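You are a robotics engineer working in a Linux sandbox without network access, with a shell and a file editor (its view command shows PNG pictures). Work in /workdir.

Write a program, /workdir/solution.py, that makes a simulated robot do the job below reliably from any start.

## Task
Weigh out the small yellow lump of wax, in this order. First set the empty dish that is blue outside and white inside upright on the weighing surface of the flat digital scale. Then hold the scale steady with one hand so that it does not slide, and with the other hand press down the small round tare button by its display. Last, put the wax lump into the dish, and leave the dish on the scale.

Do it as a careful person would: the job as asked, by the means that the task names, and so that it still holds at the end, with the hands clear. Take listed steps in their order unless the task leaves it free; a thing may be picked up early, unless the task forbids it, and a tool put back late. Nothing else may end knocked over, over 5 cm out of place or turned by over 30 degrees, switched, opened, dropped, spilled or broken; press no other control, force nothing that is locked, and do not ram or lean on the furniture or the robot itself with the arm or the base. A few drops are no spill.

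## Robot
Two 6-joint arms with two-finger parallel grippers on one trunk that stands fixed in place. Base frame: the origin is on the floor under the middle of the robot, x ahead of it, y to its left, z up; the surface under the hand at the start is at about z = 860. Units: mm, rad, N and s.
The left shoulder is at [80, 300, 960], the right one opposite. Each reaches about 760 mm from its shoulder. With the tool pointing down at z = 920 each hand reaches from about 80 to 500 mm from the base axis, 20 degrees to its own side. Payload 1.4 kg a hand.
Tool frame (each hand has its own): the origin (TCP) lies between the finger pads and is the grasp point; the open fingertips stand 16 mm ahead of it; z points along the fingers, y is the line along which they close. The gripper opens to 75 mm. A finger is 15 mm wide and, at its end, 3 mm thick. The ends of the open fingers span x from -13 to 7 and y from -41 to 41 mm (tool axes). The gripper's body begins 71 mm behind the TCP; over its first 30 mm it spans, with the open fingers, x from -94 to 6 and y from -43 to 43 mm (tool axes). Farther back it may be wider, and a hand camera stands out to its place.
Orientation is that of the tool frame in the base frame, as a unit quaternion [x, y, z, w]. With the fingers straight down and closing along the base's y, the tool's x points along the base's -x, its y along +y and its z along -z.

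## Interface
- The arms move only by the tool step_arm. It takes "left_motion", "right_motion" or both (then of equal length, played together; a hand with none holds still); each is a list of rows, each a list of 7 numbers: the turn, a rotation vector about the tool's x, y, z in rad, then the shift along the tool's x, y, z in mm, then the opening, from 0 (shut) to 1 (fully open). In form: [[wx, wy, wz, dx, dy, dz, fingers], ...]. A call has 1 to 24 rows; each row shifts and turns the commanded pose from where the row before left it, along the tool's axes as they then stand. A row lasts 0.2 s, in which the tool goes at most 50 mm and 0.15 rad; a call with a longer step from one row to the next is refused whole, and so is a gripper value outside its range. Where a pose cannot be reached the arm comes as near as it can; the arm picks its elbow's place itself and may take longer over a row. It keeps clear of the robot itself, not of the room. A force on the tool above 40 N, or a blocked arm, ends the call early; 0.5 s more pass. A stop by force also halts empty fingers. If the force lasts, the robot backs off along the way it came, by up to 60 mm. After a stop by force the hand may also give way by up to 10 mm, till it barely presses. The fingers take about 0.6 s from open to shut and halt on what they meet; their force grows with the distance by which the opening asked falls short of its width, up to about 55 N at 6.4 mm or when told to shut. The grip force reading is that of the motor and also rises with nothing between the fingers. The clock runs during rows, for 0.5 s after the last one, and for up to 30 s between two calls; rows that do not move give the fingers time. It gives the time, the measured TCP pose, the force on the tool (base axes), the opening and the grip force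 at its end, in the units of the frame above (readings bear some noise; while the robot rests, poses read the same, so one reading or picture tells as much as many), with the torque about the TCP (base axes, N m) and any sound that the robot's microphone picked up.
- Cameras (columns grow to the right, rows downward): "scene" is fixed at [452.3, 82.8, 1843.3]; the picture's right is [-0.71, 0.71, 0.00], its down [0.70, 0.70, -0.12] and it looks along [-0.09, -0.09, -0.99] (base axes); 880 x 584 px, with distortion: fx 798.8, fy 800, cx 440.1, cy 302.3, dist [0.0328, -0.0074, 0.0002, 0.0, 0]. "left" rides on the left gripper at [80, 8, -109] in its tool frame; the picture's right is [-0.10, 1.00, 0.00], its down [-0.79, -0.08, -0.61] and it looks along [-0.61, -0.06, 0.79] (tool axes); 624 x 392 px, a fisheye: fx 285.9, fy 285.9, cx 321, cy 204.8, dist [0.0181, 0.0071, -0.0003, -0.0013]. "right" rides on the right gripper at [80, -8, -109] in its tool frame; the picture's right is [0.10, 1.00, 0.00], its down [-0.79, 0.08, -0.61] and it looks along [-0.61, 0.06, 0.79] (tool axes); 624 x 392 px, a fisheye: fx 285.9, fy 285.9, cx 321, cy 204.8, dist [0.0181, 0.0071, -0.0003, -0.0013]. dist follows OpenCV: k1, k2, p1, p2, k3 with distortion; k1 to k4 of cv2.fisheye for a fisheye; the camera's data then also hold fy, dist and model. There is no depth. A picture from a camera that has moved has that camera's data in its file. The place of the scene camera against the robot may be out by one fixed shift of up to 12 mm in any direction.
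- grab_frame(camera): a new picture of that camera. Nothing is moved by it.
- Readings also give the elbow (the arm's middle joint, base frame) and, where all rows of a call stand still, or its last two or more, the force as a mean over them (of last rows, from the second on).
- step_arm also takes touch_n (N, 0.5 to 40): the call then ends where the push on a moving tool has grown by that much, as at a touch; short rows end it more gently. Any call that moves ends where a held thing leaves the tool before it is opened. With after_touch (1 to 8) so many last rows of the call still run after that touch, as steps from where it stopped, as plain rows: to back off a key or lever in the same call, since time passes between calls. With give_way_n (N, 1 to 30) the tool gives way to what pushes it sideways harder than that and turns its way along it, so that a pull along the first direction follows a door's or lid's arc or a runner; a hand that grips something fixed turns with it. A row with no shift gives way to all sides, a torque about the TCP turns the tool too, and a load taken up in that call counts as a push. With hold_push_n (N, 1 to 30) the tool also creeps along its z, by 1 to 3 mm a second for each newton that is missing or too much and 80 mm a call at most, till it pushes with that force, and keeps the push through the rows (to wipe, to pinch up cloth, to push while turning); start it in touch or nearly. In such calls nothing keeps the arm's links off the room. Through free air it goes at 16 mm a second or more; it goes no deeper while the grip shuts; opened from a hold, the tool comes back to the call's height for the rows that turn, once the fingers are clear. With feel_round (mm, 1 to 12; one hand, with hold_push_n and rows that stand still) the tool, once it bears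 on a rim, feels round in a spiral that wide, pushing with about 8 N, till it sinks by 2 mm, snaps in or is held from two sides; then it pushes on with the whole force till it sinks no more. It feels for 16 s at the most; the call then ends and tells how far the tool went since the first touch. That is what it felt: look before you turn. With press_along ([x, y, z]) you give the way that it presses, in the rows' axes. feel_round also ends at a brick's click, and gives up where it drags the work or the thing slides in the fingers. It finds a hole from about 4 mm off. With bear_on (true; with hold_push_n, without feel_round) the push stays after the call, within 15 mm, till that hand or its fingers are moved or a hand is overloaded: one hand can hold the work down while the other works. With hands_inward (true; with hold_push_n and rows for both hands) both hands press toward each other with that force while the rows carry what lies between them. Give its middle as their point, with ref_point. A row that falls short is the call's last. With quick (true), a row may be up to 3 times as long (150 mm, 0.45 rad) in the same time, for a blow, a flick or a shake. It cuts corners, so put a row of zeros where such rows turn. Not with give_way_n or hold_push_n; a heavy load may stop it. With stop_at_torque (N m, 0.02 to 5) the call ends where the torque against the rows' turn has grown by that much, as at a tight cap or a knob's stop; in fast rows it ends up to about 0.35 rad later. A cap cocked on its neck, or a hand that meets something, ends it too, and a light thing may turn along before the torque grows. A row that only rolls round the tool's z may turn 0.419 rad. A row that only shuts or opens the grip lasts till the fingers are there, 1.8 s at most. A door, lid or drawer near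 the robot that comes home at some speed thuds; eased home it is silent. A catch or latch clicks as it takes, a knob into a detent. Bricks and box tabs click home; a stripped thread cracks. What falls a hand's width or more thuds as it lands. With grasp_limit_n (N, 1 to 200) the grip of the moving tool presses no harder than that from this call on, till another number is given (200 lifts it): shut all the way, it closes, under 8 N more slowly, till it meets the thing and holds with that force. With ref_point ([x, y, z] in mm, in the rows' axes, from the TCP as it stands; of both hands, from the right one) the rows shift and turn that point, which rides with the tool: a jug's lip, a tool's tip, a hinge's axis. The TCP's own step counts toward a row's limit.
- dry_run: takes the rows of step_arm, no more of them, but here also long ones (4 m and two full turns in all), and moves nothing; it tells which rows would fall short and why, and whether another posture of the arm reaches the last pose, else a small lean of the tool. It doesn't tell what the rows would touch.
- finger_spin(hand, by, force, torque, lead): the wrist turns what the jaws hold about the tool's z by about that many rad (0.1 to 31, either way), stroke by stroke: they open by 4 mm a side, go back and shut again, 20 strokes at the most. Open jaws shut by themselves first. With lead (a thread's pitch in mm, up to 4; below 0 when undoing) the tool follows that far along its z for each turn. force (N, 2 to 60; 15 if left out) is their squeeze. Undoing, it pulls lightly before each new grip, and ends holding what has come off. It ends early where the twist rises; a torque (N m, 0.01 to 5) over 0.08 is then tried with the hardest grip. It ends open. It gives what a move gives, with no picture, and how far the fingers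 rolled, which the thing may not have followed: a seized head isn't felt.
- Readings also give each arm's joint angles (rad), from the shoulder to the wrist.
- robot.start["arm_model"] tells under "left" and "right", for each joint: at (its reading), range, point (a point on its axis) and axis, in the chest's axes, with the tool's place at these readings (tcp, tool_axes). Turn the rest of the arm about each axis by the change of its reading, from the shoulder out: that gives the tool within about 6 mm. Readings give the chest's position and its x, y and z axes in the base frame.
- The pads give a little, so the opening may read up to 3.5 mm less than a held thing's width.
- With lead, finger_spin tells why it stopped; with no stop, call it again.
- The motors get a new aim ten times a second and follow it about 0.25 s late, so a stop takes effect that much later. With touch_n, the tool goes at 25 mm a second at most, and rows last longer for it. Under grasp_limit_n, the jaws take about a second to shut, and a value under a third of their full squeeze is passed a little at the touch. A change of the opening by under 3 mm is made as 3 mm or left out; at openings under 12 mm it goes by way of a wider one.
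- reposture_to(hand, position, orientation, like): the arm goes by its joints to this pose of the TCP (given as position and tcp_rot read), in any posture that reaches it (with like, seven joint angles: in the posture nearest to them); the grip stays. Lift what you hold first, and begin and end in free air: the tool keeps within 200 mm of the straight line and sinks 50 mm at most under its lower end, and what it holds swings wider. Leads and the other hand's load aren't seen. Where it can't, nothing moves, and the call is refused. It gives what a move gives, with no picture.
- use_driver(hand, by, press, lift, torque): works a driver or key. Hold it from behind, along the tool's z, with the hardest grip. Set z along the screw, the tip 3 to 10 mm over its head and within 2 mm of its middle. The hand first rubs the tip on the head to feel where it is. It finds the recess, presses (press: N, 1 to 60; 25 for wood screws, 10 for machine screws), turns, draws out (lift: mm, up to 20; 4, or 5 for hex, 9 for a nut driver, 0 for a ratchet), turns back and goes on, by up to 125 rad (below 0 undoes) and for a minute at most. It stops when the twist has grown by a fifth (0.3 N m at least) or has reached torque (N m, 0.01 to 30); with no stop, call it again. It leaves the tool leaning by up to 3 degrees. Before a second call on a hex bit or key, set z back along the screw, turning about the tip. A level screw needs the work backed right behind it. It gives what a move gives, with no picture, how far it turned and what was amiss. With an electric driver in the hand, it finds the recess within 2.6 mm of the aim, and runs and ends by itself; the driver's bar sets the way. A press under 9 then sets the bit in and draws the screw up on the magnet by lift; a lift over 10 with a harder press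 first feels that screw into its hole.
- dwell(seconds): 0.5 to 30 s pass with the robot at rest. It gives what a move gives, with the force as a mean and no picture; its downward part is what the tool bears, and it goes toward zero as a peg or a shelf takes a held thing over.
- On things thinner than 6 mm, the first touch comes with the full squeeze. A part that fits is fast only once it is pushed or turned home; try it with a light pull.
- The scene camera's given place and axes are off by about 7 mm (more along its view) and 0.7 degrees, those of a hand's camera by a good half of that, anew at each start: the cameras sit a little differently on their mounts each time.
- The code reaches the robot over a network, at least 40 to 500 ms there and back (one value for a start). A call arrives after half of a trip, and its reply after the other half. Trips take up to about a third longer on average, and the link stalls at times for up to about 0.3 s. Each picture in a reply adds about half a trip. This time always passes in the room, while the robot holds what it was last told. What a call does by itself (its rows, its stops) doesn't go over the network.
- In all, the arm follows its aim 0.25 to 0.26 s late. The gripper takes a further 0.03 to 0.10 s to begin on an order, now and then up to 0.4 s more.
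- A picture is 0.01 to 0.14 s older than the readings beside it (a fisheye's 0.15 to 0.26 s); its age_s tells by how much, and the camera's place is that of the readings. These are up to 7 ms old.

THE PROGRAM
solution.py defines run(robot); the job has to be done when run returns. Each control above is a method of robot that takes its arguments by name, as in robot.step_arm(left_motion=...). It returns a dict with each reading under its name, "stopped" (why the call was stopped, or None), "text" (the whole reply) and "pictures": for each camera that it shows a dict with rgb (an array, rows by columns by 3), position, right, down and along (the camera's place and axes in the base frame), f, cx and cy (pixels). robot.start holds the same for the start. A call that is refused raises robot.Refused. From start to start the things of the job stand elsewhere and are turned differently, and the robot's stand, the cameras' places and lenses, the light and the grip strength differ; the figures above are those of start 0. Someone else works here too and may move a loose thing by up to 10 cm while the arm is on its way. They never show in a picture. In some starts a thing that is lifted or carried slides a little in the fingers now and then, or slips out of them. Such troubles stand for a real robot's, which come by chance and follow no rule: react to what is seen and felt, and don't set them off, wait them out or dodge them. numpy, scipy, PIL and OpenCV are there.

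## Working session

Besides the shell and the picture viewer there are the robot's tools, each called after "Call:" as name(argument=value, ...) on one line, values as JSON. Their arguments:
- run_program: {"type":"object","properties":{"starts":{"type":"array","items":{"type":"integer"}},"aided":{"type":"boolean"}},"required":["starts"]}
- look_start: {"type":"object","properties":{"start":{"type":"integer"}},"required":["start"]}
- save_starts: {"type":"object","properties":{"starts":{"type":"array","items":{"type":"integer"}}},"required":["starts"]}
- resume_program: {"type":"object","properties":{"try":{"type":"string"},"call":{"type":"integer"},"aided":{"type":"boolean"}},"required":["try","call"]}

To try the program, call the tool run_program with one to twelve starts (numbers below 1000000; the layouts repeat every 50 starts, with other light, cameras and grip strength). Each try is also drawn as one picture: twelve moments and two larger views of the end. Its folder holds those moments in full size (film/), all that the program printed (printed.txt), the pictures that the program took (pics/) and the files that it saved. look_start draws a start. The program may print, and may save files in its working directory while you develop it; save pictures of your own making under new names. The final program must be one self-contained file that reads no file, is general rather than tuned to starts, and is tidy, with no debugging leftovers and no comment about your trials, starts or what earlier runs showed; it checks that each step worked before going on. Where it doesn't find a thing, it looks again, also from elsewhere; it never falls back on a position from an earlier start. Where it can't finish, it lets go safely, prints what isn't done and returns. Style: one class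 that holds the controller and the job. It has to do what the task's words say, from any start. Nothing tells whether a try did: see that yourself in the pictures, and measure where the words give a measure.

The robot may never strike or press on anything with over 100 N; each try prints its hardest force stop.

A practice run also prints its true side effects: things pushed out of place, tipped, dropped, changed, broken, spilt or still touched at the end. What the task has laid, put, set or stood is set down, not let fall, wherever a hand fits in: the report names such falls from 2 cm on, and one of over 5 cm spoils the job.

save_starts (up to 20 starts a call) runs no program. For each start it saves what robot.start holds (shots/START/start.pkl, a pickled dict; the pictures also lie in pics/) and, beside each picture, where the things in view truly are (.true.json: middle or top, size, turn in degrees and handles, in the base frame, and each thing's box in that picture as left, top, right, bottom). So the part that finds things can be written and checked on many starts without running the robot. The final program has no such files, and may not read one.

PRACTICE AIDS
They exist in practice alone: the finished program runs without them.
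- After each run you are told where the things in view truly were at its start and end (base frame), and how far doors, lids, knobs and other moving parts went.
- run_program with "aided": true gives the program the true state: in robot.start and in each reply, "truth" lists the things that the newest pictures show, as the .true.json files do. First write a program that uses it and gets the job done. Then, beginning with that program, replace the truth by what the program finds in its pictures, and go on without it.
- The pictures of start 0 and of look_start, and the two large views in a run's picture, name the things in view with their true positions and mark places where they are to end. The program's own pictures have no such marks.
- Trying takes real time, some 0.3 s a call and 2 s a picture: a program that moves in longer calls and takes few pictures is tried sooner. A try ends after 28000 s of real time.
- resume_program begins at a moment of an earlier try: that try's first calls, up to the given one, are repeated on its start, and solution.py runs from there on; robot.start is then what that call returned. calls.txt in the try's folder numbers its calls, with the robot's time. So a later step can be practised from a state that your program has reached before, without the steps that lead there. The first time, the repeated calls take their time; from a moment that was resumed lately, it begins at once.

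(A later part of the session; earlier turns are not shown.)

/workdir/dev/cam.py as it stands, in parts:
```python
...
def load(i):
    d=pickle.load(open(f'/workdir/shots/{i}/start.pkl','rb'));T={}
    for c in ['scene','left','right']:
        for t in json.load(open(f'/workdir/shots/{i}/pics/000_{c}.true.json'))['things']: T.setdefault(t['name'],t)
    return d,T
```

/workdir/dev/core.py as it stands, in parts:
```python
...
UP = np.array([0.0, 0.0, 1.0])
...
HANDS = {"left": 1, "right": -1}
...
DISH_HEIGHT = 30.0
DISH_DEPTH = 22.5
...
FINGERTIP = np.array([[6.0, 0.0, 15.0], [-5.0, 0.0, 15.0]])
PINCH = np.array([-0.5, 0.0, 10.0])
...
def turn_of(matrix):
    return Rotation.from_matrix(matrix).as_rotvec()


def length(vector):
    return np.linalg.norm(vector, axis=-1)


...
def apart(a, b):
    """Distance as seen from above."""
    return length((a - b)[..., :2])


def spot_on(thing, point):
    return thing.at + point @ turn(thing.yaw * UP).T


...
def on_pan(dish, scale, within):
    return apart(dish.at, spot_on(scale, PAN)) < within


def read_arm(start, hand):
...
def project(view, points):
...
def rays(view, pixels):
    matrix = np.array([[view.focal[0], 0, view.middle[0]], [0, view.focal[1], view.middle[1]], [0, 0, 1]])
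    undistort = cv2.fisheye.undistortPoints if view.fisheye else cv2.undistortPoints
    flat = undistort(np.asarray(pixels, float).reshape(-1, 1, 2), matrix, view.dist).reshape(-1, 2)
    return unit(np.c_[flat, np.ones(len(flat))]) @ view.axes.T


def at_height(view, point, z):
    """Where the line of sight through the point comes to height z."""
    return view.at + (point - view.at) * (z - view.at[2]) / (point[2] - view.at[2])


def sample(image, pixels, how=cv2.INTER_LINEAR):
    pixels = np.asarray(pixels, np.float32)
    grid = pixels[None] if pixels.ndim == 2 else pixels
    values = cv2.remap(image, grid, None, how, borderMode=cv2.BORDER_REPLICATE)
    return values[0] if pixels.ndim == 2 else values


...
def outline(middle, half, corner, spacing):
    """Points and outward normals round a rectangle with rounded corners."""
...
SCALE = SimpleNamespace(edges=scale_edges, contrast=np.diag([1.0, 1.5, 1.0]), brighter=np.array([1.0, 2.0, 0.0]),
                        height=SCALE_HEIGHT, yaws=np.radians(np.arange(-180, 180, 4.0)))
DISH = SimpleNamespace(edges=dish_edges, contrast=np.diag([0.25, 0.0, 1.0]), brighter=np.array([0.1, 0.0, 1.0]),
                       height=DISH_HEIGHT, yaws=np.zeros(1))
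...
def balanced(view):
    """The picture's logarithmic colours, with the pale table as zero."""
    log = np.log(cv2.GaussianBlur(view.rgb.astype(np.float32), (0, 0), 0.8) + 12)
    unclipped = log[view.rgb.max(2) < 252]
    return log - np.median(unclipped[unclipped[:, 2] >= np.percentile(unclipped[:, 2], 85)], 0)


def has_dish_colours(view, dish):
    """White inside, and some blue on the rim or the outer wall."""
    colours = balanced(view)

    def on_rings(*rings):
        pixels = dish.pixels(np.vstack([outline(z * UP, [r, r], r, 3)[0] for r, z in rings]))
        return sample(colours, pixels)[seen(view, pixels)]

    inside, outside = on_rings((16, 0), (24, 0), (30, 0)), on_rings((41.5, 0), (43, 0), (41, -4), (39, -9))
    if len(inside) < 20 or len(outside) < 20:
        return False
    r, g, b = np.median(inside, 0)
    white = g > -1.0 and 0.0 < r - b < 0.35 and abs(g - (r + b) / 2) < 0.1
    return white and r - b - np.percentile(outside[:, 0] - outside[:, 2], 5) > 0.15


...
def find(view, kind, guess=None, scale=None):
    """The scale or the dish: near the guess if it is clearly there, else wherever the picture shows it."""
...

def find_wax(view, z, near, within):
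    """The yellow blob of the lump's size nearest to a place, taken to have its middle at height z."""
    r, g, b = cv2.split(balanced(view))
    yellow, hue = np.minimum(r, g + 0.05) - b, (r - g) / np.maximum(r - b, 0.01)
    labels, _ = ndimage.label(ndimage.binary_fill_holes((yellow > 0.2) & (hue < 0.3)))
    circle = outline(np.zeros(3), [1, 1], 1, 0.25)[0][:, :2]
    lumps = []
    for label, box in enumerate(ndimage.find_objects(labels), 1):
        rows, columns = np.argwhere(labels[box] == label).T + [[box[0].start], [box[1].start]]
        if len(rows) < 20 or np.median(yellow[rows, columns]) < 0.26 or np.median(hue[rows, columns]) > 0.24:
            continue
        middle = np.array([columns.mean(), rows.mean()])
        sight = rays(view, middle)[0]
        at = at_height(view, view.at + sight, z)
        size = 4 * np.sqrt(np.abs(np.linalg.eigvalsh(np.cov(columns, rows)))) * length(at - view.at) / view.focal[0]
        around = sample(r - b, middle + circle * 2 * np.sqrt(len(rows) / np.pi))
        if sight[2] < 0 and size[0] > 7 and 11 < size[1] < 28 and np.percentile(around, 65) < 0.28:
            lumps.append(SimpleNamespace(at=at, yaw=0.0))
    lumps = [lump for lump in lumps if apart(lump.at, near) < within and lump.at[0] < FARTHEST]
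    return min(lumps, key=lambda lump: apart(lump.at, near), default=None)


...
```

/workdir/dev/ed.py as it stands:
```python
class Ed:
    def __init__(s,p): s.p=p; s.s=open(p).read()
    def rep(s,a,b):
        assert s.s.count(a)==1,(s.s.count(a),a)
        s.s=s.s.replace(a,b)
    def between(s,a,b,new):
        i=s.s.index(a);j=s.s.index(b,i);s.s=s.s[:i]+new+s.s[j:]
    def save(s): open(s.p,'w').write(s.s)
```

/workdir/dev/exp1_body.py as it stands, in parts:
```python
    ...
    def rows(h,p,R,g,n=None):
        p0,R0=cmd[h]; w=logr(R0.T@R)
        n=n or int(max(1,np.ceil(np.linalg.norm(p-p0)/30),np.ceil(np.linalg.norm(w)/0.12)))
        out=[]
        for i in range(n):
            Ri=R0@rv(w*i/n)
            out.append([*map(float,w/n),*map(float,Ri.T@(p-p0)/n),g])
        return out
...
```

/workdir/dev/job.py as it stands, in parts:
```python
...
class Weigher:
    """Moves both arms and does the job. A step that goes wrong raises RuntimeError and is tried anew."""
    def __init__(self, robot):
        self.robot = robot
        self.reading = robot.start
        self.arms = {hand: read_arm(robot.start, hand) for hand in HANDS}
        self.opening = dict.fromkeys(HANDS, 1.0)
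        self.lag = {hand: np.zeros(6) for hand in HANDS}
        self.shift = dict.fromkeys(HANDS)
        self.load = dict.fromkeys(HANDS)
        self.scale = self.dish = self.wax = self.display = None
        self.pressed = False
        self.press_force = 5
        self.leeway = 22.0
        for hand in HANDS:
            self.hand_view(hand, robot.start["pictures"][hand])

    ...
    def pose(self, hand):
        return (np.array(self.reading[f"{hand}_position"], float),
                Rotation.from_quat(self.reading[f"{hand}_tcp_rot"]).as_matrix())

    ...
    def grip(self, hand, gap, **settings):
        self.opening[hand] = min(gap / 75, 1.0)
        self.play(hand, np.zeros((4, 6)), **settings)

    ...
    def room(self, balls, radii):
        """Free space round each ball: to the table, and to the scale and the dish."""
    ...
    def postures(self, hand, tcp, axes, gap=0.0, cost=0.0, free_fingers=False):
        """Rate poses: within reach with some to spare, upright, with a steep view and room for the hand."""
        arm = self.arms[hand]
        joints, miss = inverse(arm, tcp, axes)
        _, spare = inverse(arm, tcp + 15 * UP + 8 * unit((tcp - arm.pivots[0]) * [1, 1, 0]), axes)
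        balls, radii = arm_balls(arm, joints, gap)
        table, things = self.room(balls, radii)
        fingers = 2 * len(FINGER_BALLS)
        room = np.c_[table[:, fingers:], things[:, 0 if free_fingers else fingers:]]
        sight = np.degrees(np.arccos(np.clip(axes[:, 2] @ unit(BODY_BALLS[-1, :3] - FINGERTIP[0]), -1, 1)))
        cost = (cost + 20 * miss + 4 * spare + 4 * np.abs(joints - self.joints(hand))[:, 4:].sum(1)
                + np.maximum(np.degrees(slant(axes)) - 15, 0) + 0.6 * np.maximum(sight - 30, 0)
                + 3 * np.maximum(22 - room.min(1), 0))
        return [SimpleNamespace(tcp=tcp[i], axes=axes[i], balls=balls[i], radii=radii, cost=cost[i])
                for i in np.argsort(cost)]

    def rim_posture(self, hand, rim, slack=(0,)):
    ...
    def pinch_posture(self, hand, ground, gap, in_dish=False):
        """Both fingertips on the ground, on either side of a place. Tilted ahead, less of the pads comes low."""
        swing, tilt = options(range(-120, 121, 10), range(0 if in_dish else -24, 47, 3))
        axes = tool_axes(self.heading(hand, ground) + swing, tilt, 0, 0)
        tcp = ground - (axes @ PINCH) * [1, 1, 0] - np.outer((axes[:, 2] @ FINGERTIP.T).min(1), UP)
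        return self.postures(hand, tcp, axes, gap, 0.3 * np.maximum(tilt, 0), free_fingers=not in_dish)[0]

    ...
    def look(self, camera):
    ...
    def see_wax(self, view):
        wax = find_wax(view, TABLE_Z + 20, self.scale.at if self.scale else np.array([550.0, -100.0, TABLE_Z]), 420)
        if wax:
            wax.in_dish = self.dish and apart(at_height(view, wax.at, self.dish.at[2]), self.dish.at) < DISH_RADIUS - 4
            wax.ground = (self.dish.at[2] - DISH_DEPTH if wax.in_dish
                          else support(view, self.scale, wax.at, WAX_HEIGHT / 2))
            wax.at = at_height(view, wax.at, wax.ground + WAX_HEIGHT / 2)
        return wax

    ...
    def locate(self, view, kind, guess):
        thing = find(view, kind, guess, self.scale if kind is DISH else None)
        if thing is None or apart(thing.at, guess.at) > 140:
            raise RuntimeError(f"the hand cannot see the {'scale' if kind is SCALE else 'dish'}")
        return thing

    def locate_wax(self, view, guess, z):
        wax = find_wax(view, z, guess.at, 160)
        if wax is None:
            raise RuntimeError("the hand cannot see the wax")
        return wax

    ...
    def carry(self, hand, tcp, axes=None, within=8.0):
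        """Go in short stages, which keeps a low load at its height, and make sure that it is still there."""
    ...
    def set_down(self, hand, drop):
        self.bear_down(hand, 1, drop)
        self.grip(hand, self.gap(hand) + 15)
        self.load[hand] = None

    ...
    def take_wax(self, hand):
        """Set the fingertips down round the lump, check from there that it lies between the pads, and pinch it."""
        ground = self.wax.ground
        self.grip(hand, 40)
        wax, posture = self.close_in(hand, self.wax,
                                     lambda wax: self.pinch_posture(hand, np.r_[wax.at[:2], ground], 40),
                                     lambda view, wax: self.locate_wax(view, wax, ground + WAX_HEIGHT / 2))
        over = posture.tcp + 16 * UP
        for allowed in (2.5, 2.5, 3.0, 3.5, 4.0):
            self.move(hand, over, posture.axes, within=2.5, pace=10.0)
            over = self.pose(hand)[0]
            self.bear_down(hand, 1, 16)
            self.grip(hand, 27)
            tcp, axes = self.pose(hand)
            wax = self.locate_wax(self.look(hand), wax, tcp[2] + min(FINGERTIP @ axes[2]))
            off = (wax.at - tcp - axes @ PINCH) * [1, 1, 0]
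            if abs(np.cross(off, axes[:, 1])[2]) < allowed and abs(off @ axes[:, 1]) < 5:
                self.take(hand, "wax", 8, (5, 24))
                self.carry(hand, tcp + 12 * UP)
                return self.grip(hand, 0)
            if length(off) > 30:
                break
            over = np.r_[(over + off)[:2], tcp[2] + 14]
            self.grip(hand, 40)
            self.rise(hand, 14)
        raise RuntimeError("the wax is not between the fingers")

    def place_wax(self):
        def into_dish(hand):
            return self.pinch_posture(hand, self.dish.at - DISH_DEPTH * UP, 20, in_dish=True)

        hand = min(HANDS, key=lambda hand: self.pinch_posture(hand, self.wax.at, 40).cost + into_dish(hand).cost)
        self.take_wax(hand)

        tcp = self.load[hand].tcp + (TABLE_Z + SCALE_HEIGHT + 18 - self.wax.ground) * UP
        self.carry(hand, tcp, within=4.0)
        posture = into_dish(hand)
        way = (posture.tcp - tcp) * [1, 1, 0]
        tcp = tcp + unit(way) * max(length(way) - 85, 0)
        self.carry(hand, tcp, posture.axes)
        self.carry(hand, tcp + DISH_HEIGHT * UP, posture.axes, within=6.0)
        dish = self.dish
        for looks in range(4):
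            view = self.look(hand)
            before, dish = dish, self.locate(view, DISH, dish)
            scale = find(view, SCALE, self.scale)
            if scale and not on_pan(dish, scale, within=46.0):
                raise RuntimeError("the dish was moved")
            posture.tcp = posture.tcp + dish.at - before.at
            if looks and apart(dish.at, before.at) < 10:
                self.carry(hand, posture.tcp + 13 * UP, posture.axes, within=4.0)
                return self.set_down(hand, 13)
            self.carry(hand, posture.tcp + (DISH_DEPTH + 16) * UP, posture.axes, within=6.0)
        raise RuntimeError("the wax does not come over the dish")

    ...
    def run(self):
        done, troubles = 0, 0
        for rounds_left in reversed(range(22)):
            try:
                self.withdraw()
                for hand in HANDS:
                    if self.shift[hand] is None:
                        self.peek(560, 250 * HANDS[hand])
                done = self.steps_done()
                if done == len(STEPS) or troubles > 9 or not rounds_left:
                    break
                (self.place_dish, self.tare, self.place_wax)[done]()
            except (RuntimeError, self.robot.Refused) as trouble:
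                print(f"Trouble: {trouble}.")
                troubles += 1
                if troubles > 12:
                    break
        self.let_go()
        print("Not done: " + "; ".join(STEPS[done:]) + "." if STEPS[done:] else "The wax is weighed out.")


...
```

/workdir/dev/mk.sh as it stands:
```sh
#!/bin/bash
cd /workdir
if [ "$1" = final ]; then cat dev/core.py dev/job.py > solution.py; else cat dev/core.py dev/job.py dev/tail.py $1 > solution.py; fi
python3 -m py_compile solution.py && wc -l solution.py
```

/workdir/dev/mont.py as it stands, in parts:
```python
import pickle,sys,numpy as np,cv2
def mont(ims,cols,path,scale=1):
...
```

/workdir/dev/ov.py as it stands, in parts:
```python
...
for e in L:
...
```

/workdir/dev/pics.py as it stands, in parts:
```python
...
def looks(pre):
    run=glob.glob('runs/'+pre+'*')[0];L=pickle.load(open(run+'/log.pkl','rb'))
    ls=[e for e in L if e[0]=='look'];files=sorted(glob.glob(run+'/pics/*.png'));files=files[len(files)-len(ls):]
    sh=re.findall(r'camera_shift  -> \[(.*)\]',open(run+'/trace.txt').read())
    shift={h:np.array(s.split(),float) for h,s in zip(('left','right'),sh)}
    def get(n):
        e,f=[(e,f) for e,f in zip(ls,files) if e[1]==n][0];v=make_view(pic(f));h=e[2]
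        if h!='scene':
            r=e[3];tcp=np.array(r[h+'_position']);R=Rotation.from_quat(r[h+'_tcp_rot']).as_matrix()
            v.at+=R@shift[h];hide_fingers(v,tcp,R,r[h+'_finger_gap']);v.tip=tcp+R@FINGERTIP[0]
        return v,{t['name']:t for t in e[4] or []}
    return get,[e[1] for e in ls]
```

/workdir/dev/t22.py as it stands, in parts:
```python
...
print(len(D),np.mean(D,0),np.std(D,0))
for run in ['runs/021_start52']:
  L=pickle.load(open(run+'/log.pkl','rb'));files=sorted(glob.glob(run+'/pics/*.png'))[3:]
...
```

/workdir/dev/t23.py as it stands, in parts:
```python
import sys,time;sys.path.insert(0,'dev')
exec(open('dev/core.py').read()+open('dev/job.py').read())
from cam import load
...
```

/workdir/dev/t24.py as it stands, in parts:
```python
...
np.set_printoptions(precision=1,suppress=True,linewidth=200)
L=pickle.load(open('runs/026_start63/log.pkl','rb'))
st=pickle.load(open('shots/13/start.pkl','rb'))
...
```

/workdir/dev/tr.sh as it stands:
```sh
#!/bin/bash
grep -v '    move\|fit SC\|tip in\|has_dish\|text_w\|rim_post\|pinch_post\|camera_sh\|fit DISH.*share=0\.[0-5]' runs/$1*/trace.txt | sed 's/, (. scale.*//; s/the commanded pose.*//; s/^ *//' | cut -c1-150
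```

View /workdir/viz/a.png

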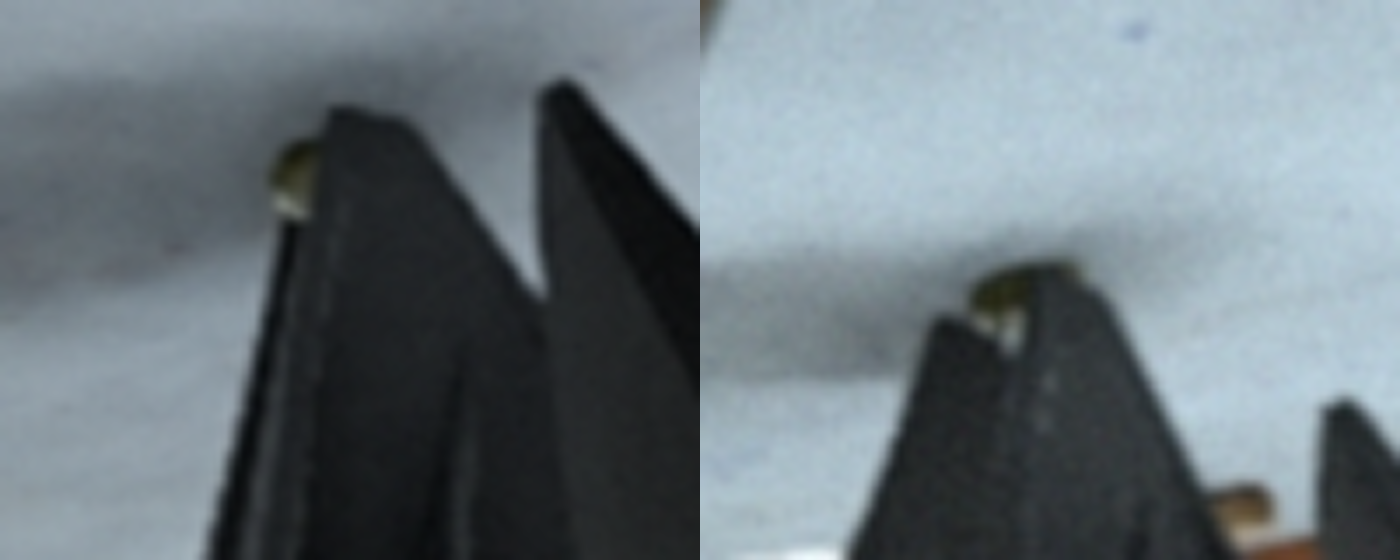

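```bash
cd /workdir; cp dev/core.py dev/core_b3.py; cp dev/job.py dev/job_b3.py; python3 - <<'E'
import sys; sys.path.insert(0,'dev')
from ed import Ed
e=Ed('dev/core.py')
e.rep('''    inside, outside = on_rings((16, 0), (24, 0), (30, 0)), on_rings((41.5, 0), (43, 0), (41, -4), (39, -9))
    if len(inside) < 20 or len(outside) < 20:''','''    inside, outside = on_rings((16, 0), (24, 0), (30, 0), (35, 0)), on_rings((41.5, 0), (43, 0), (41, -4), (39, -9))
    if len(inside) < 15 or len(outside) < 20:''')
e.between('def find_wax(','    r, g, b','''def find_wax(view, z, near, within, smallest=(7, 11)):
    """The yellow blob of the lump's size nearest to a place, taken to have its middle at height z."""
''')
e.between('        middle = np.array([columns.mean(), rows.mean()])','    lumps = [lump for','''        middle = np.array([columns.mean(), rows.mean()])
        sight = rays(view, middle)[0]
        pixel = abs((z - view.at[2]) / sight[2]) / view.focal[0]
        size = 4 * np.sqrt(np.abs(np.linalg.eigvalsh(np.cov(columns, rows)))) * pixel
        around = sample(r - b, middle + circle * 2 * np.sqrt(len(rows) / np.pi))
        if sight[2] < 0 and all(size > smallest) and size[1] < 28 and np.percentile(around, 65) < 0.28:
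            middle[1] = min(middle[1], rows.max() - 5.5 / pixel)  # Something may hide its near side.
            lumps.append(SimpleNamespace(at=at_height(view, view.at + rays(view, middle)[0], z), yaw=0.0))
''')
e.save()
e=Ed('dev/job.py')
e.rep('''        self.pressed = False
''','''        self.mishaps = []
        self.pressed = False
''')
e.rep('''                + 3 * np.maximum(22 - room.min(1), 0))
''','''                + 3 * np.maximum(22 - room.min(1), 0))
        for place, turned in self.mishaps:  # What keeps failing in one posture is tried in another.
            cost += 10 * (apart(tcp, place) < 120) * np.maximum(0.8 - length(turn_of(axes @ turned.T)), 0)
''')
e.rep('range(-120, 121, 10), range(0 if','range(-150, 151, 10), range(0 if')
e.rep('''        wax = find_wax(view, z, guess.at, 160)
''','''        wax = find_wax(view, z, guess.at, 160) or find_wax(view, z, guess.at, 30, smallest=(2.5, 8))
''')
e.between('''        dish = self.dish
        for looks in range(4):''','''        raise RuntimeError("the wax does not come''','''        dish, over = self.dish, np.r_[posture.tcp[:2], tcp[2] + DISH_HEIGHT]
        for _ in range(4):
            self.carry(hand, over, posture.axes, within=6.0)
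            view = self.look(hand)
            before, dish = dish, self.locate(view, DISH, dish)
            scale = find(view, SCALE, self.scale)
            if scale and not on_pan(dish, scale, within=46.0):
                raise RuntimeError("the dish was moved")
            posture.tcp = posture.tcp + dish.at - before.at
            if apart(dish.at, before.at) < 10:
                self.carry(hand, posture.tcp + 13 * UP, posture.axes, within=4.0)
                return self.set_down(hand, 13)
            over = posture.tcp + (DISH_DEPTH + 16) * UP
''')
e.rep('''                troubles += 1
''','''                self.mishaps += map(self.pose, HANDS)
                troubles += 1
''')
e.save()
E
dev/mk.sh; cat dev/t23.py | head -30; python3 - <<'E'
import sys;sys.path.insert(0,'dev')
from pics import *
get,ns=looks('027_start69')
for n in (56,60,68,73):
    v,T=get(n); print(n,find_wax(v,865,np.array([565,-185,865.]),160),find_wax(v,865,np.array([565,-185,865.]),30,(2.5,8)))
st=pickle.load(open('shots/19/start.pkl','rb'));print(read_arm(st,'right').limits)
E
sed -n 85,95p runs/027_start69/calls.txt
```

```text
1081 solution.py
import sys,time;sys.path.insert(0,'dev')
exec(open('dev/core.py').read()+open('dev/job.py').read())
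from cam import load
d,T=load(8);w=Weigher(SimpleNamespace(start=d))
for r in range(560,740,20):
    p=w.pinch_posture('right',np.array([80+r,-300,860.]),40);q=w.rim_posture('right',np.array([80+r,-300,890.]));u=w.pinch_posture('right',np.array([80+r,-300,885.]),20,True);k=w.poke_postures('right',np.array([80+r,-300,880.]))[0]
    print(r,*['%s %.0f cost %.0f |'%(n,np.degrees(slant(x.axes)),x.cost) for n,x in (('wax',p),('rim',q),('in',u),('poke',k))])
f=lambda k,g=lambda t:t['centre']:sorted(int(min(np.hypot(*(np.array(g(load(i)[1][k])[:2])-[80,s])) for s in (300,-300))) for i in range(30))
print(f('wax lump'));print(f('pigment scale'))
56 namespace(at=array([ 588.69, -181.75,  865.  ]), yaw=0.0) namespace(at=array([ 588.69, -181.75,  865.  ]), yaw=0.0)
60 namespace(at=array([ 588.33, -184.9 ,  865.  ]), yaw=0.0) namespace(at=array([ 588.33, -184.9 ,  865.  ]), yaw=0.0)
68 None namespace(at=array([ 565.98, -180.33,  865.  ]), yaw=0.0)
73 None None
[[-2.42  2.86]
 [-1.38  1.9 ]
 [ 0.64  2.89]
 [-1.38  1.38]
 [ 0.19  2.95]
 [-1.9   1.9 ]]
85 232.0 s grab_frame
86 237.9 s step_arm
87 243.0 s step_arm
88 243.3 s grab_frame
89 248.4 s step_arm
90 248.6 s grab_frame
91 254.4 s step_arm
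92 259.6 s step_arm
93 259.8 s grab_frame
94 264.9 s step_arm
95 265.2 s grab_frame
```

```bash
cd /workdir; sed -i 's/range(-150, 151, 10), range(0 if/range(-120, 121, 10), range(0 if/' dev/job.py; cat > dev/t26.py <<'E'
import sys;sys.path.insert(0,'dev')
from pics import *
from mont import mont
ims=[]
for pre,ns in (('027_start69',(56,60,68,73,78,83)),('021_start19',(63,)),('027_start68',(66,)),('027_start71',(71,)),('027_start65',(84,)),('021_start8',(70,)),('026_start63',(99,)),('021_start5',(63,)),('027_start76',(87,))):
  get,_=looks(pre+'*' if pre!='021_start5' else '021_start[5]')
  for n in ns:
    try: v,T=get(n)
    except Exception as e: print(pre,n,e);continue
    r,g,b=cv2.split(balanced(v))
    yellow,hue=np.minimum(r,g+.05)-b,(r-g)/np.maximum(r-b,.01)
    m=ndimage.binary_fill_holes((yellow>.2)&(hue<.3))
    c=project(v,np.array([566,-181,865.]) if n in(68,73,78,83) and '69' in pre else v.tip).astype(int)
    sl=np.s_[c[1]-35:c[1]+30,c[0]-35:c[0]+35]
    im=cv2.resize(np.clip(v.rgb[sl]*1.6,0,255).astype(np.uint8),None,fx=3.2,fy=3.2,interpolation=cv2.INTER_CUBIC)
    mm=cv2.resize(m[sl].astype(np.uint8),im.shape[1::-1],interpolation=cv2.INTER_NEAREST)
    cv2.drawContours(im,cv2.findContours(mm,cv2.RETR_LIST,cv2.CHAIN_APPROX_NONE)[0],-1,(255,0,0),1)
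    cv2.putText(im,f'{pre[9:]} {n}',(3,14),0,.5,(255,0,0),1);ims.append(im)
mont(ims,7,'viz/a.png',1)
E
sed -i "s/run=glob.glob('runs\/'+pre+'\*')\[0\]/run=sorted(glob.glob('runs\/'+pre+'*'))[0]/" dev/pics.py; python3 dev/t26.py
```

```text
(no output)
```

View /workdir/viz/a.png

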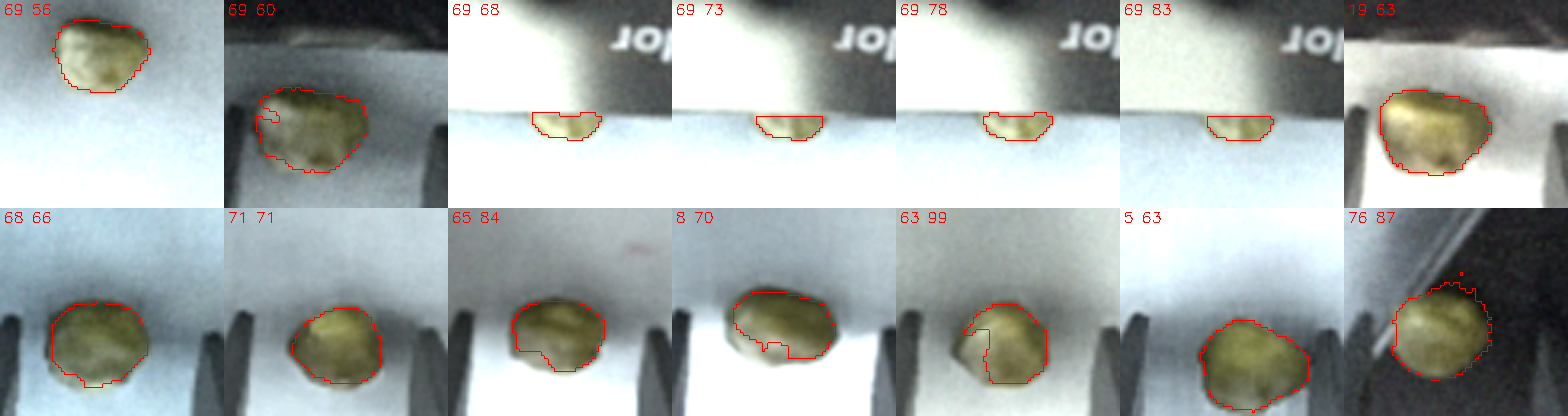

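```bash
cd /workdir; python3 - <<'E'
import sys;sys.path.insert(0,'dev')
from pics import *
get,ns=looks('027_start69')
for n in (68,73,78,83,88):
    v,T=get(n)
    r,g,b=cv2.split(balanced(v))
    yellow,hue=np.minimum(r,g+.05)-b,(r-g)/np.maximum(r-b,.01)
    lab,_=ndimage.label(ndimage.binary_fill_holes((yellow>.2)&(hue<.3)))
    c=project(v,np.array([566,-181,865.])).astype(int); l=lab[c[1]-5:c[1]+8,c[0]-5:c[0]+5].max()
    rows,cols=np.nonzero(lab==l); m=np.array([cols.mean(),rows.mean()])
    circle = outline(np.zeros(3), [1, 1], 1, 0.25)[0][:, :2]
    print(n,len(rows),np.median(yellow[rows,cols]),np.median(hue[rows,cols]),np.percentile(sample(r-b,m+circle*2*np.sqrt(len(rows)/np.pi)),65))
E
```

```text
68 151 0.2896021 0.2054156 0.13580066
73 135 0.25916082 0.20997852 0.12456997
78 153 0.28002006 0.1957704 0.13348433
83 144 0.28295165 0.19630027 0.13132542
88 151 0.2869957 0.20536292 0.1321913
```

```bash
cd /workdir; python3 - <<'E'
import sys; sys.path.insert(0,'dev')
from ed import Ed
e=Ed('dev/core.py')
e.between('def find_wax(','    r, g, b','''def find_wax(view, z, near, within, whole=True):
    """The yellow blob of the lump's size (or a sliver of it) nearest to a place, with its middle at height z."""
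    smallest, palest = ((7, 11), 0.26) if whole else ((2.5, 8), 0.22)
''')
e.rep('np.median(yellow[rows, columns]) < 0.26','np.median(yellow[rows, columns]) < palest')
e.save()
e=Ed('dev/job.py')
e.rep('30, smallest=(2.5, 8))','30, whole=False)')
e.save()
E
dev/mk.sh; sed -n 83,85p runs/027_start69/calls.txt
```

```text
1082 solution.py
83 226.6 s grab_frame
84 231.8 s step_arm
85 232.0 s grab_frame
```

```bash
cd /workdir; cat >> dev/exp14.py <<'E'

_init=Weigher.__init__
def _i(s,r):
    _init(s,r); s.pressed=True
Weigher.__init__=_i
E
dev/mk.sh dev/exp14.py
```

```text
1087 solution.py
```

Call:
resume_program(try="027_start69", call=84, aided=true)

```text
start 69: the program ran to its end; ended at 682 s after 193 calls; force stops 0; side effects: none; picture: runs/031_start69/film.png
truly, at the start (base frame, mm): weighing dish middle [417.0, 44.0, 875.0], turned 32.0 degrees; pigment scale pan top [459.0, -164.0, 878.0], turned -87.0 degrees; pigment scale middle [441.0, -165.0, 869.0], turned -87.0 degrees; pigment scale tare button middle [358.0, -224.0, 879.0], slid to -0.0 (shut 0.0, open 2.0); wax lump middle [583.0, -185.0, 865.0], turned -53.0 degrees; white tissue middle [697.0, -274.0, 861.0], its own corners [[668.0, -200.0, 861.0], [627.0, -312.0, 860.0], [725.0, -348.0, 860.0], [766.0, -236.0, 862.0]], 100% lying open; lilac tissue middle [699.0, -253.0, 860.0], its own corners [[677.0, -176.0, 860.0], [626.0, -284.0, 860.0], [721.0, -329.0, 860.0], [772.0, -221.0, 860.0]], 100% lying open; granite grinding slab middle [715.0, 385.0, 870.0], turned -87.0 degrees; pigment spoon middle [700.0, 225.0, 867.0], turned 5.0 degrees; pencil middle [721.0, -192.0, 863.0], turned 157.0 degrees; porcelain muller middle [635.0, 560.0, 911.0], turned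 -90.0 degrees; red pigment jar middle [732.0, -133.0, 917.0], turned -90.0 degrees; birch painting panel middle [730.0, -520.0, 869.0], turned -94.0 degrees; red-stained jar lid middle [697.0, -37.0, 865.0], turned 90.0 degrees; navy jar lid middle [734.0, 81.0, 865.0], turned -90.0 degrees; ochre pigment jar middle [794.0, -178.0, 918.0], turned -90.0 degrees
truly, at the end (base frame, mm): weighing dish middle [455.0, -164.0, 893.0], turned 9.0 degrees; pigment scale pan top [458.0, -164.0, 878.0], turned -87.0 degrees; pigment scale middle [440.0, -165.0, 869.0], turned -87.0 degrees; pigment scale tare button middle [357.0, -224.0, 879.0], slid to -0.0 (shut 0.0, open 2.0); wax lump middle [561.0, -178.0, 865.0], turned 75.0 degrees; mortar middle [486.0, 710.0, 905.0], turned -60.0 degrees; recipe card middle [430.0, -780.0, 860.0], its own corners [[388.0, -719.0, 860.0], [397.0, -846.0, 860.0], [472.0, -841.0, 860.0], [463.0, -714.0, 860.0]], 100% lying open; porcelain muller middle [635.0, 560.0, 911.0], turned -90.0 degrees; batch stamp middle [580.0, -720.0, 899.0], turned -90.0 degrees; birch painting panel middle [730.0, -520.0, 869.0], turned -94.0 degrees; granite grinding slab middle [715.0, 385.0, 870.0], turned -87.0 degrees
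truly, parts that move: pigment scale tare button slides from 0 (shut) to 2 (open) mm: -0 at the start, -0 to 2 on the way, -0 at the end
Trouble: the hand cannot see the wax.
Trouble: the hand cannot see the wax.
Trouble: the right hand missed the wax.
Trouble: the right hand missed the wax.
Trouble: the hand cannot see the wax.
Trouble: the hand cannot see the wax.
Trouble: the right hand missed the wax.
Trouble: the right hand missed the wax.
Trouble: the hand cannot see the wax.
Trouble: the right hand missed the wax.
Not done: put the wax into the dish.
```

```bash
cd /workdir; grep -v 'fit \|tip in\|has_dish\|text_w\|    move' runs/031_start69/trace.txt | awk '/^place_wax/{p=1} /^withdraw/{p=0} p' | sed "s/\[('g dish[^)]*), //; s/, (. scale.*//; s/^ *//" | grep -v '^#[0-9]* t.* r [0-9]*  \[' | awk '!/^pinch/ || !s[$0]++' | grep -v 'tcp=\[ 4[0-9][0-9]\|tcp=\[4[0-9][0-9]' | cut -c1-125 | head -64
```

```text
place_wax 
pinch_posture  -> <tcp=[ 565.7 -199.2  879.8] axes=R(slant 45 hd -45 x[-0.5  0.5 -0.7]) cost=814.26>
pinch_posture  -> <tcp=[ 567.4 -204.4  881.1] axes=R(slant 18 hd 1 x[-1.  -0.  -0.3]) cost=79.98>
pinch_posture  -> <tcp=[ 567.4 -204.4  876.1] axes=R(slant 18 hd 1 x[-1.  -0.  -0.3]) cost=87.41>
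#4 look right ('x lump', [562.0, -185.0, 865.0], 0)
find_wax  -> None
find_wax  -> <at=[ 567.  -179.9  865. ] yaw=0.00>
pinch_posture  -> <tcp=[ 563.4 -180.1  876.1] axes=R(slant 18 hd 3 x[-0.9 -0.1 -0.3]) cost=85.43>
#6 look right ('x lump', [562.0, -185.0, 865.0], 0)
find_wax  -> None
find_wax  -> <at=[ 566.3 -179.3  865. ] yaw=0.00>
bear_down right 1 16 
#8 t255.9 r 15 {'hold_push_n': 1} [ 566.  -179.6  879.8] F [4.  1.9 3.7] g 39.1 0.0  
#10 look right ('x lump', [561.0, -182.0, 865.0], 0)
find_wax  -> None
find_wax  -> None
place_wax 
pinch_posture  -> <tcp=[ 566.2 -197.   879.8] axes=R(slant 45 hd -44 x[-0.5  0.5 -0.7]) cost=799.10>
pinch_posture  -> <tcp=[ 567.9 -202.2  881.1] axes=R(slant 18 hd 1 x[-1.  -0.  -0.3]) cost=85.64>
pinch_posture  -> <tcp=[ 567.9 -202.2  876.1] axes=R(slant 18 hd 1 x[-1.  -0.  -0.3]) cost=93.50>
#16 look right ('x lump', [561.0, -182.0, 865.0], 0)
find_wax  -> None
find_wax  -> <at=[ 566. -177.  865.] yaw=0.00>
pinch_posture  -> <tcp=[ 562.4 -177.2  876.1] axes=R(slant 18 hd 4 x[-0.9 -0.1 -0.3]) cost=92.21>
#18 look right ('x lump', [561.0, -182.0, 865.0], 0)
find_wax  -> None
find_wax  -> <at=[ 565.9 -175.8  865. ] yaw=0.00>
bear_down right 1 16 
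#20 t285.5 r 15 {'hold_push_n': 1} [ 565.1 -176.8  880. ] F [7.3 1.4 4.4] g 40.0 0.0  
#22 look right ('x lump', [561.0, -181.0, 865.0], 0)
find_wax  -> None
find_wax  -> None
place_wax 
pinch_posture  -> <tcp=[ 565.4 -195.2  879.8] axes=R(slant 45 hd -44 x[-0.5  0.5 -0.7]) cost=775.75>
pinch_posture  -> <tcp=[ 567.1 -200.4  881.1] axes=R(slant 18 hd 1 x[-1.  -0.  -0.3]) cost=95.16>
pinch_posture  -> <tcp=[ 569.6 -198.6  875.8] axes=R(slant 15 hd -59 x[ 0.5 -0.8  0.3]) cost=101.90>
#29 look right ('x lump', [561.0, -181.0, 865.0], 0)
find_wax  -> <at=[ 561.6 -169.5  865. ] yaw=0.00>
pinch_posture  -> <tcp=[ 560.4 -167.8  875.8] axes=R(slant 15 hd -55 x[ 0.5 -0.8  0.3]) cost=93.43>
#31 look right ('x lump', [561.0, -181.0, 865.0], 0)
find_wax  -> <at=[ 561.2 -169.9  865. ] yaw=0.00>
bear_down right 1 16 
#36 t323.9 r 15 {'hold_push_n': 1} [ 563.  -169.5  894.7] F [-2.5  0.6  3.8] g 40.2 0.1  
#38 look right ('x lump', [561.0, -181.0, 865.0], 0)
find_wax  -> <at=[ 564.8 -176.2  878.6] yaw=0.00>
bear_down right 1 16 
#43 t336.2 r 15 {'hold_push_n': 1} [ 563.  -174.   895.6] F [8.1 4.5 2.4] g 40.5 0.9  
#45 look right ('x lump', [561.0, -181.0, 865.0], 0)
find_wax  -> <at=[ 565.4 -176.7  879.8] yaw=0.00>
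#46 t341.7 r 4 {'grasp_limit_n': 8} [ 563.6 -174.   897.5] F [-5.4 -1.4 -0.8] g 0.0 46.0  
place_wax 
pinch_posture  -> <tcp=[ 565.3 -195.3  879.8] axes=R(slant 45 hd -44 x[-0.5  0.5 -0.7]) cost=776.35>
pinch_posture  -> <tcp=[ 567.  -200.6  881.1] axes=R(slant 18 hd 1 x[-1.  -0.  -0.3]) cost=95.52>
pinch_posture  -> <tcp=[ 570.2 -202.6  875.8] axes=R(slant 15 hd 81 x[0.2 1.  0.3]) cost=101.90>
#54 look right ('x lump', [561.0, -181.0, 865.0], 0)
find_wax  -> <at=[ 559.1 -177.9  865. ] yaw=0.00>
pinch_posture  -> <tcp=[ 558.9 -179.5  875.7] axes=R(slant 12 hd 84 x[0.1 1.  0.2]) cost=93.37>
#56 look right ('x lump', [561.0, -181.0, 865.0], 0)
find_wax  -> <at=[ 559.3 -177.7  865. ] yaw=0.00>
bear_down right 1 16 
#61 t379.1 r 15 {'hold_push_n': 1} [ 558.6 -179.4  896.4] F [-8.2 -4.2  4. ] g 40.0 0.5  
#63 look right ('x lump', [561.0, -181.0, 865.0], 0)
find_wax  -> <at=[ 559.1 -170.7  880.9] yaw=0.00>
bear_down right 1 16 
```

```bash
cd /workdir; python3 dev/ov.py 031_start69 6,10,22 1
```

```text
(no output)
```

View /workdir/viz/a.png

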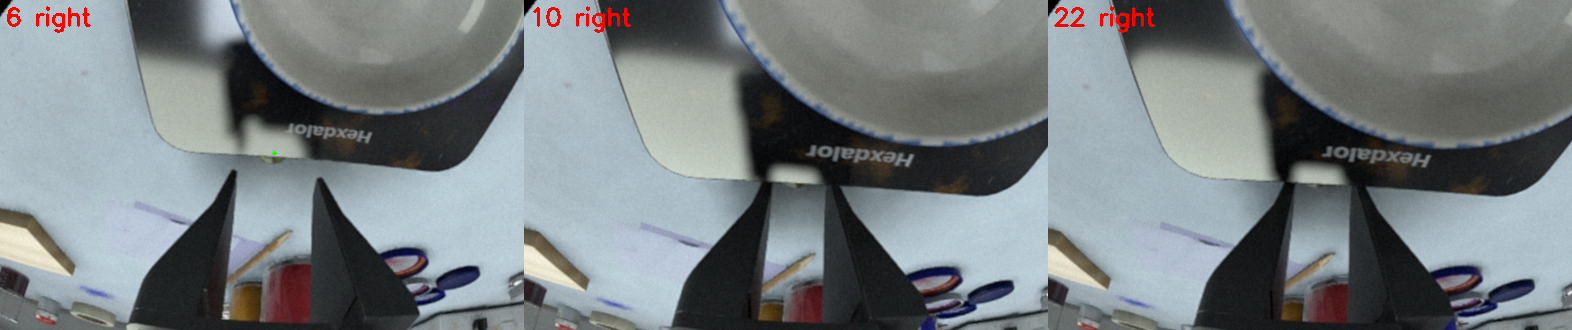

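```bash
cd /workdir; python3 dev/t23.py > /tmp/before.txt; python3 - <<'E'
import sys; sys.path.insert(0,'dev')
from ed import Ed
e=Ed('dev/job.py')
e.rep('''            wax = self.locate_wax(self.look(hand), wax, tcp[2] + min(FINGERTIP @ axes[2]))
            off = (wax.at - tcp - axes @ PINCH) * [1, 1, 0]
''','''            wax = find_wax(self.look(hand), tcp[2] + min(FINGERTIP @ axes[2]), wax.at, 160) or wax
            off = (wax.at - tcp - axes @ PINCH) * [1, 1, 0]
''')
e.rep('''        room = np.c_[table[:, fingers:], things[:, 0 if free_fingers else fingers:]]
''','''        room = np.c_[table[:, fingers:], things[:, 0 if free_fingers else fingers:]].min(1)
''')
e.rep('''+ 3 * np.maximum(22 - room.min(1), 0))''','''+ 3 * np.maximum(22 - room, 0) + np.minimum(room, 0) ** 2)''')
e.save()
E
python3 dev/t23.py > /tmp/after.txt; diff /tmp/before.txt /tmp/after.txt; dev/mk.sh dev/exp14.py
```

```text
7,9c7,9
< 680 wax 45 cost 597 | rim 42 cost 46 | in 45 cost 586 | poke 46 cost 80 |
< 700 wax 45 cost 846 | rim 46 cost 54 | in 45 cost 830 | poke 46 cost 293 |
< 720 wax 45 cost 1111 | rim 52 cost 63 | in 45 cost 1090 | poke 46 cost 524 |
---
> 680 wax 45 cost 732 | rim 42 cost 46 | in 45 cost 586 | poke 46 cost 80 |
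> 700 wax 45 cost 1384 | rim 46 cost 54 | in 45 cost 833 | poke 46 cost 293 |
> 720 wax 21 cost 2020 | rim 52 cost 63 | in 45 cost 1260 | poke 46 cost 524 |
1087 solution.py
```

Call:
resume_program(try="027_start69", call=84, aided=true)

```text
start 69: the program ran to its end; ended at 349 s after 51 calls; force stops 0; side effects: none; picture: runs/032_start69/film.png
truly, at the start (base frame, mm): weighing dish middle [417.0, 44.0, 875.0], turned 32.0 degrees; pigment scale pan top [459.0, -164.0, 878.0], turned -87.0 degrees; pigment scale middle [441.0, -165.0, 869.0], turned -87.0 degrees; pigment scale tare button middle [358.0, -224.0, 879.0], slid to -0.0 (shut 0.0, open 2.0); wax lump middle [583.0, -185.0, 865.0], turned -53.0 degrees; white tissue middle [697.0, -274.0, 861.0], its own corners [[668.0, -200.0, 861.0], [627.0, -312.0, 860.0], [725.0, -348.0, 860.0], [766.0, -236.0, 862.0]], 100% lying open; lilac tissue middle [699.0, -253.0, 860.0], its own corners [[677.0, -176.0, 860.0], [626.0, -284.0, 860.0], [721.0, -329.0, 860.0], [772.0, -221.0, 860.0]], 100% lying open; granite grinding slab middle [715.0, 385.0, 870.0], turned -87.0 degrees; pigment spoon middle [700.0, 225.0, 867.0], turned 5.0 degrees; pencil middle [721.0, -192.0, 863.0], turned 157.0 degrees; porcelain muller middle [635.0, 560.0, 911.0], turned -90.0 degrees; red pigment jar middle [732.0, -133.0, 917.0], turned -90.0 degrees; birch painting panel middle [730.0, -520.0, 869.0], turned -94.0 degrees; red-stained jar lid middle [697.0, -37.0, 865.0], turned 90.0 degrees; navy jar lid middle [734.0, 81.0, 865.0], turned -90.0 degrees; ochre pigment jar middle [794.0, -178.0, 918.0], turned -90.0 degrees
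truly, at the end (base frame, mm): weighing dish middle [459.0, -159.0, 893.0], turned 9.0 degrees; pigment scale pan top [459.0, -164.0, 878.0], turned -87.0 degrees; pigment scale middle [441.0, -165.0, 869.0], turned -87.0 degrees; pigment scale tare button middle [358.0, -224.0, 879.0], slid to -0.0 (shut 0.0, open 2.0); wax lump middle [460.0, -155.0, 891.0], turned 36.0 degrees; mortar middle [486.0, 710.0, 905.0], turned -60.0 degrees; recipe card middle [430.0, -780.0, 860.0], its own corners [[388.0, -719.0, 860.0], [397.0, -846.0, 860.0], [472.0, -841.0, 860.0], [463.0, -714.0, 860.0]], 100% lying open; porcelain muller middle [635.0, 560.0, 911.0], turned -90.0 degrees; batch stamp middle [580.0, -720.0, 899.0], turned -90.0 degrees; birch painting panel middle [730.0, -520.0, 869.0], turned -94.0 degrees; granite grinding slab middle [715.0, 385.0, 870.0], turned -87.0 degrees
truly, parts that move: pigment scale tare button slides from 0 (shut) to 2 (open) mm: -0 at the start, -0 to -0 on the way, -0 at the end
Trouble: the hand cannot see the wax.
Trouble: the hand cannot see the wax.
The wax is weighed out.
```

```bash
cd /workdir; python3 dev/track.py 032_start69;  grep -v 'fit \|tip in\|has_dish\|text_w' runs/032_start69/trace.txt | awk '/^place_wax/{p=1} /^withdraw/{p=0} p' | sed "s/\[('g dish',//; s/, (. scale.*//; s/^ *//" | grep -v '^pinch' | grep -v '^move' | cut -c1-115 | tail -48
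```

```text
runs/032_start69
  place_wax 
  place_wax 
  place_wax #26 lump(561, -179, 865) #34 gap16.8 #42 lump(455, -160, 932) t16 set #48 dish(459, -159, 893) #48 lump(460, -155, 891)
#10 t265.6 r 4  [ 298.6 -516.9  966.5] F [-0.9  2.2 -1. ] g 39.1 0.1  
#11 t270.9 r 21  [ 545.4 -205.8  948. ] F [-6.3 -2.3 -2.3] g 39.1 0.0  
#12 look right  [456.0, -163.0, 893.0], 0), ('x lump', [562.0, -185.0, 865.0], 0)
find_wax  -> None
find_wax  -> <at=[ 566.7 -179.5  865. ] yaw=0.00>
#13 t273.3 r 5  [ 551.3 -180.4  902.7] F [ 0.7 -0.6  2.2] g 39.1 0.1  
#14 look right  [456.0, -163.0, 893.0], 0), ('x lump', [562.0, -185.0, 865.0], 0)
find_wax  -> None
find_wax  -> None
place_wax 
#18 t287.4 r 4  [ 297.7 -517.5  966.8] F [-1.4  1.7  0.2] g 39.1 0.0  
#19 t292.6 r 21  [ 545.3 -205.6  949.7] F [-7.1 -1.  -2.1] g 39.1 0.0  
#20 look right  [456.0, -163.0, 893.0], 0), ('x lump', [562.0, -185.0, 865.0], 0)
find_wax  -> None
find_wax  -> <at=[ 566.9 -179.6  865. ] yaw=0.00>
#21 t295.0 r 5  [ 552.7 -179.7  904. ] F [-5.9 -2.1 -1.6] g 39.1 0.1  
#22 look right  [456.0, -163.0, 893.0], 0), ('x lump', [562.0, -185.0, 865.0], 0)
find_wax  -> None
find_wax  -> <at=[ 566.2 -179.7  865. ] yaw=0.00>
#23 t297.3 r 5  [ 562.  -179.2  893. ] F [-5.6 -1.5 -1.1] g 39.1 0.1  
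bear_down right 1 16 
#24 t301.0 r 15 {'hold_push_n': 1} [ 565.1 -178.1  880. ] F [5.2 0.9 4.3] g 39.1 0.0  
#25 t303.0 r 4  [ 565.4 -177.8  879.8] F [-2.8  0.1  1.6] g 26.9 0.0  
#26 look right  [456.0, -163.0, 893.0], 0), ('x lump', [561.0, -179.0, 865.0], 0)
find_wax  -> None
#27 t305.1 r 4  [ 565.3 -177.1  879.8] F [-4.5 -0.7  0.9] g 40.0 0.0  
#28 t306.7 r 4  [ 564.7 -177.3  885.3] F [-7.3 -0.6 -1.6] g 40.0 0.0  
#29 t308.1 r 3  [ 566.1 -176.8  898.4] F [4.8 1.7 1.3] g 40.0 0.2  
#30 t309.6 r 4  [ 559.4 -181.3  888.2] F [7.6 2.2 2. ] g 40.0 0.2  
bear_down right 1 16 
#31 t313.4 r 15 {'hold_push_n': 1} [ 561.7 -181.7  879.9] F [5.7 1.6 3.5] g 40.0 0.0  
#32 t315.6 r 4  [ 561.1 -181.1  879.8] F [-5.2 -1.  -0.3] g 28.3 0.5  
#33 look right  [456.0, -163.0, 893.0], 0), ('x lump', [561.0, -179.0, 865.0], 0)
find_wax  -> None
#34 t318.3 r 4 {'grasp_limit_n': 8} [ 561.  -181.8  880. ] F [-2.9 -0.5  1. ] g 16.8 8.2  
#35 t319.9 r 4  [ 559.  -181.   886.3] F [-6.5 -1.7 -1.6] g 16.8 8.4  
#36 t321.4 r 4  [ 559.1 -181.   886.4] F [-5.8 -1.9 -1.8] g 16.8 8.3  
#37 t323.3 r 5  [ 559.9 -181.9  910.2] F [-3.9 -1.4 -0.5] g 16.8 8.8  
#38 t326.9 r 13  [ 538.4 -177.9  919.4] F [-3.9 -2.1 -1.2] g 16.8 9.0  
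#39 t328.7 r 5  [ 542.7 -176.7  941.4] F [-1.9  0.2 -2.2] g 16.8 8.7  
#40 t330.7 r 6  [ 496.7 -167.8  943.2] F [6.  2.1 1.2] g 16.8 8.6  
#41 t332.7 r 6  [ 455.  -158.   945.9] F [ 0.4  0.1 -0.3] g 16.8 8.3  
#42 look right  [456.0, -163.0, 893.0], 0), ('x lump', [455.0, -160.0, 932.0], 16)
#43 t336.1 r 5  [ 456.9 -159.1  914.7] F [-3.5 -1.  -1.1] g 16.8 8.5  
set_down right 13 
bear_down right 1 13 
#44 t339.6 r 14 {'hold_push_n': 1} [ 458.6 -158.6  902.9] F [1.4 0.8 3.7] g 16.8 8.3  
#45 t341.4 r 4  [ 457.3 -159.   903.1] F [4.  1.5 4. ] g 31.7 0.0  
```

```bash
cd /workdir; cat > dev/exp15.py <<'E'

_pw=Weigher.place_wax
_S={}
def _place(s):
    T={t['name']:t for t in s.robot.start['truth']}
    key=int(T['pigment scale']['centre'][0]),int(T['pigment scale']['centre'][1])
    todo=_S.setdefault('todo',{(500,-21):['R','dR'],(546,-103):['dN','R'],(548,-66):['dF','N'],(498,-12):['F','dL'],(470,-30):['B','F'],(532,-93):['dR','RF']}[key])
    if not todo: return _pw(s)
    h='right'; s.take_wax(h); k=todo.pop(0)
    loc={'R':(96,0),'F':(20,121),'N':(20,-121),'B':(55,-86),'RF':(90,112)}
    if k in loc: spot=spot_on(s.scale,np.r_[loc[k],0])
    else: spot=s.dish.at+50*np.array({'R':(0,-1,0),'N':(-1,0,0),'F':(1,0,0),'L':(0,1,0)}[k[1]])
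    p=s.pinch_posture(h,np.r_[spot[:2],925],20,in_dish=True)
    s.carry(h,np.r_[s.pose(h)[0][:2],p.tcp[2]]); s.carry(h,p.tcp,p.axes,within=3.)
    if k in loc: s.carry(h,p.tcp-(40 if k!='B' else 35)*UP,p.axes,within=3.)
    else: s.carry(h,p.tcp-12*UP,p.axes,within=3.)
    s.grip(h,30); s.load[h]=None; print('dropped at',k)
Weigher.place_wax=_place
E
dev/mk.sh dev/exp15.py
```

```text
1100 solution.py
```

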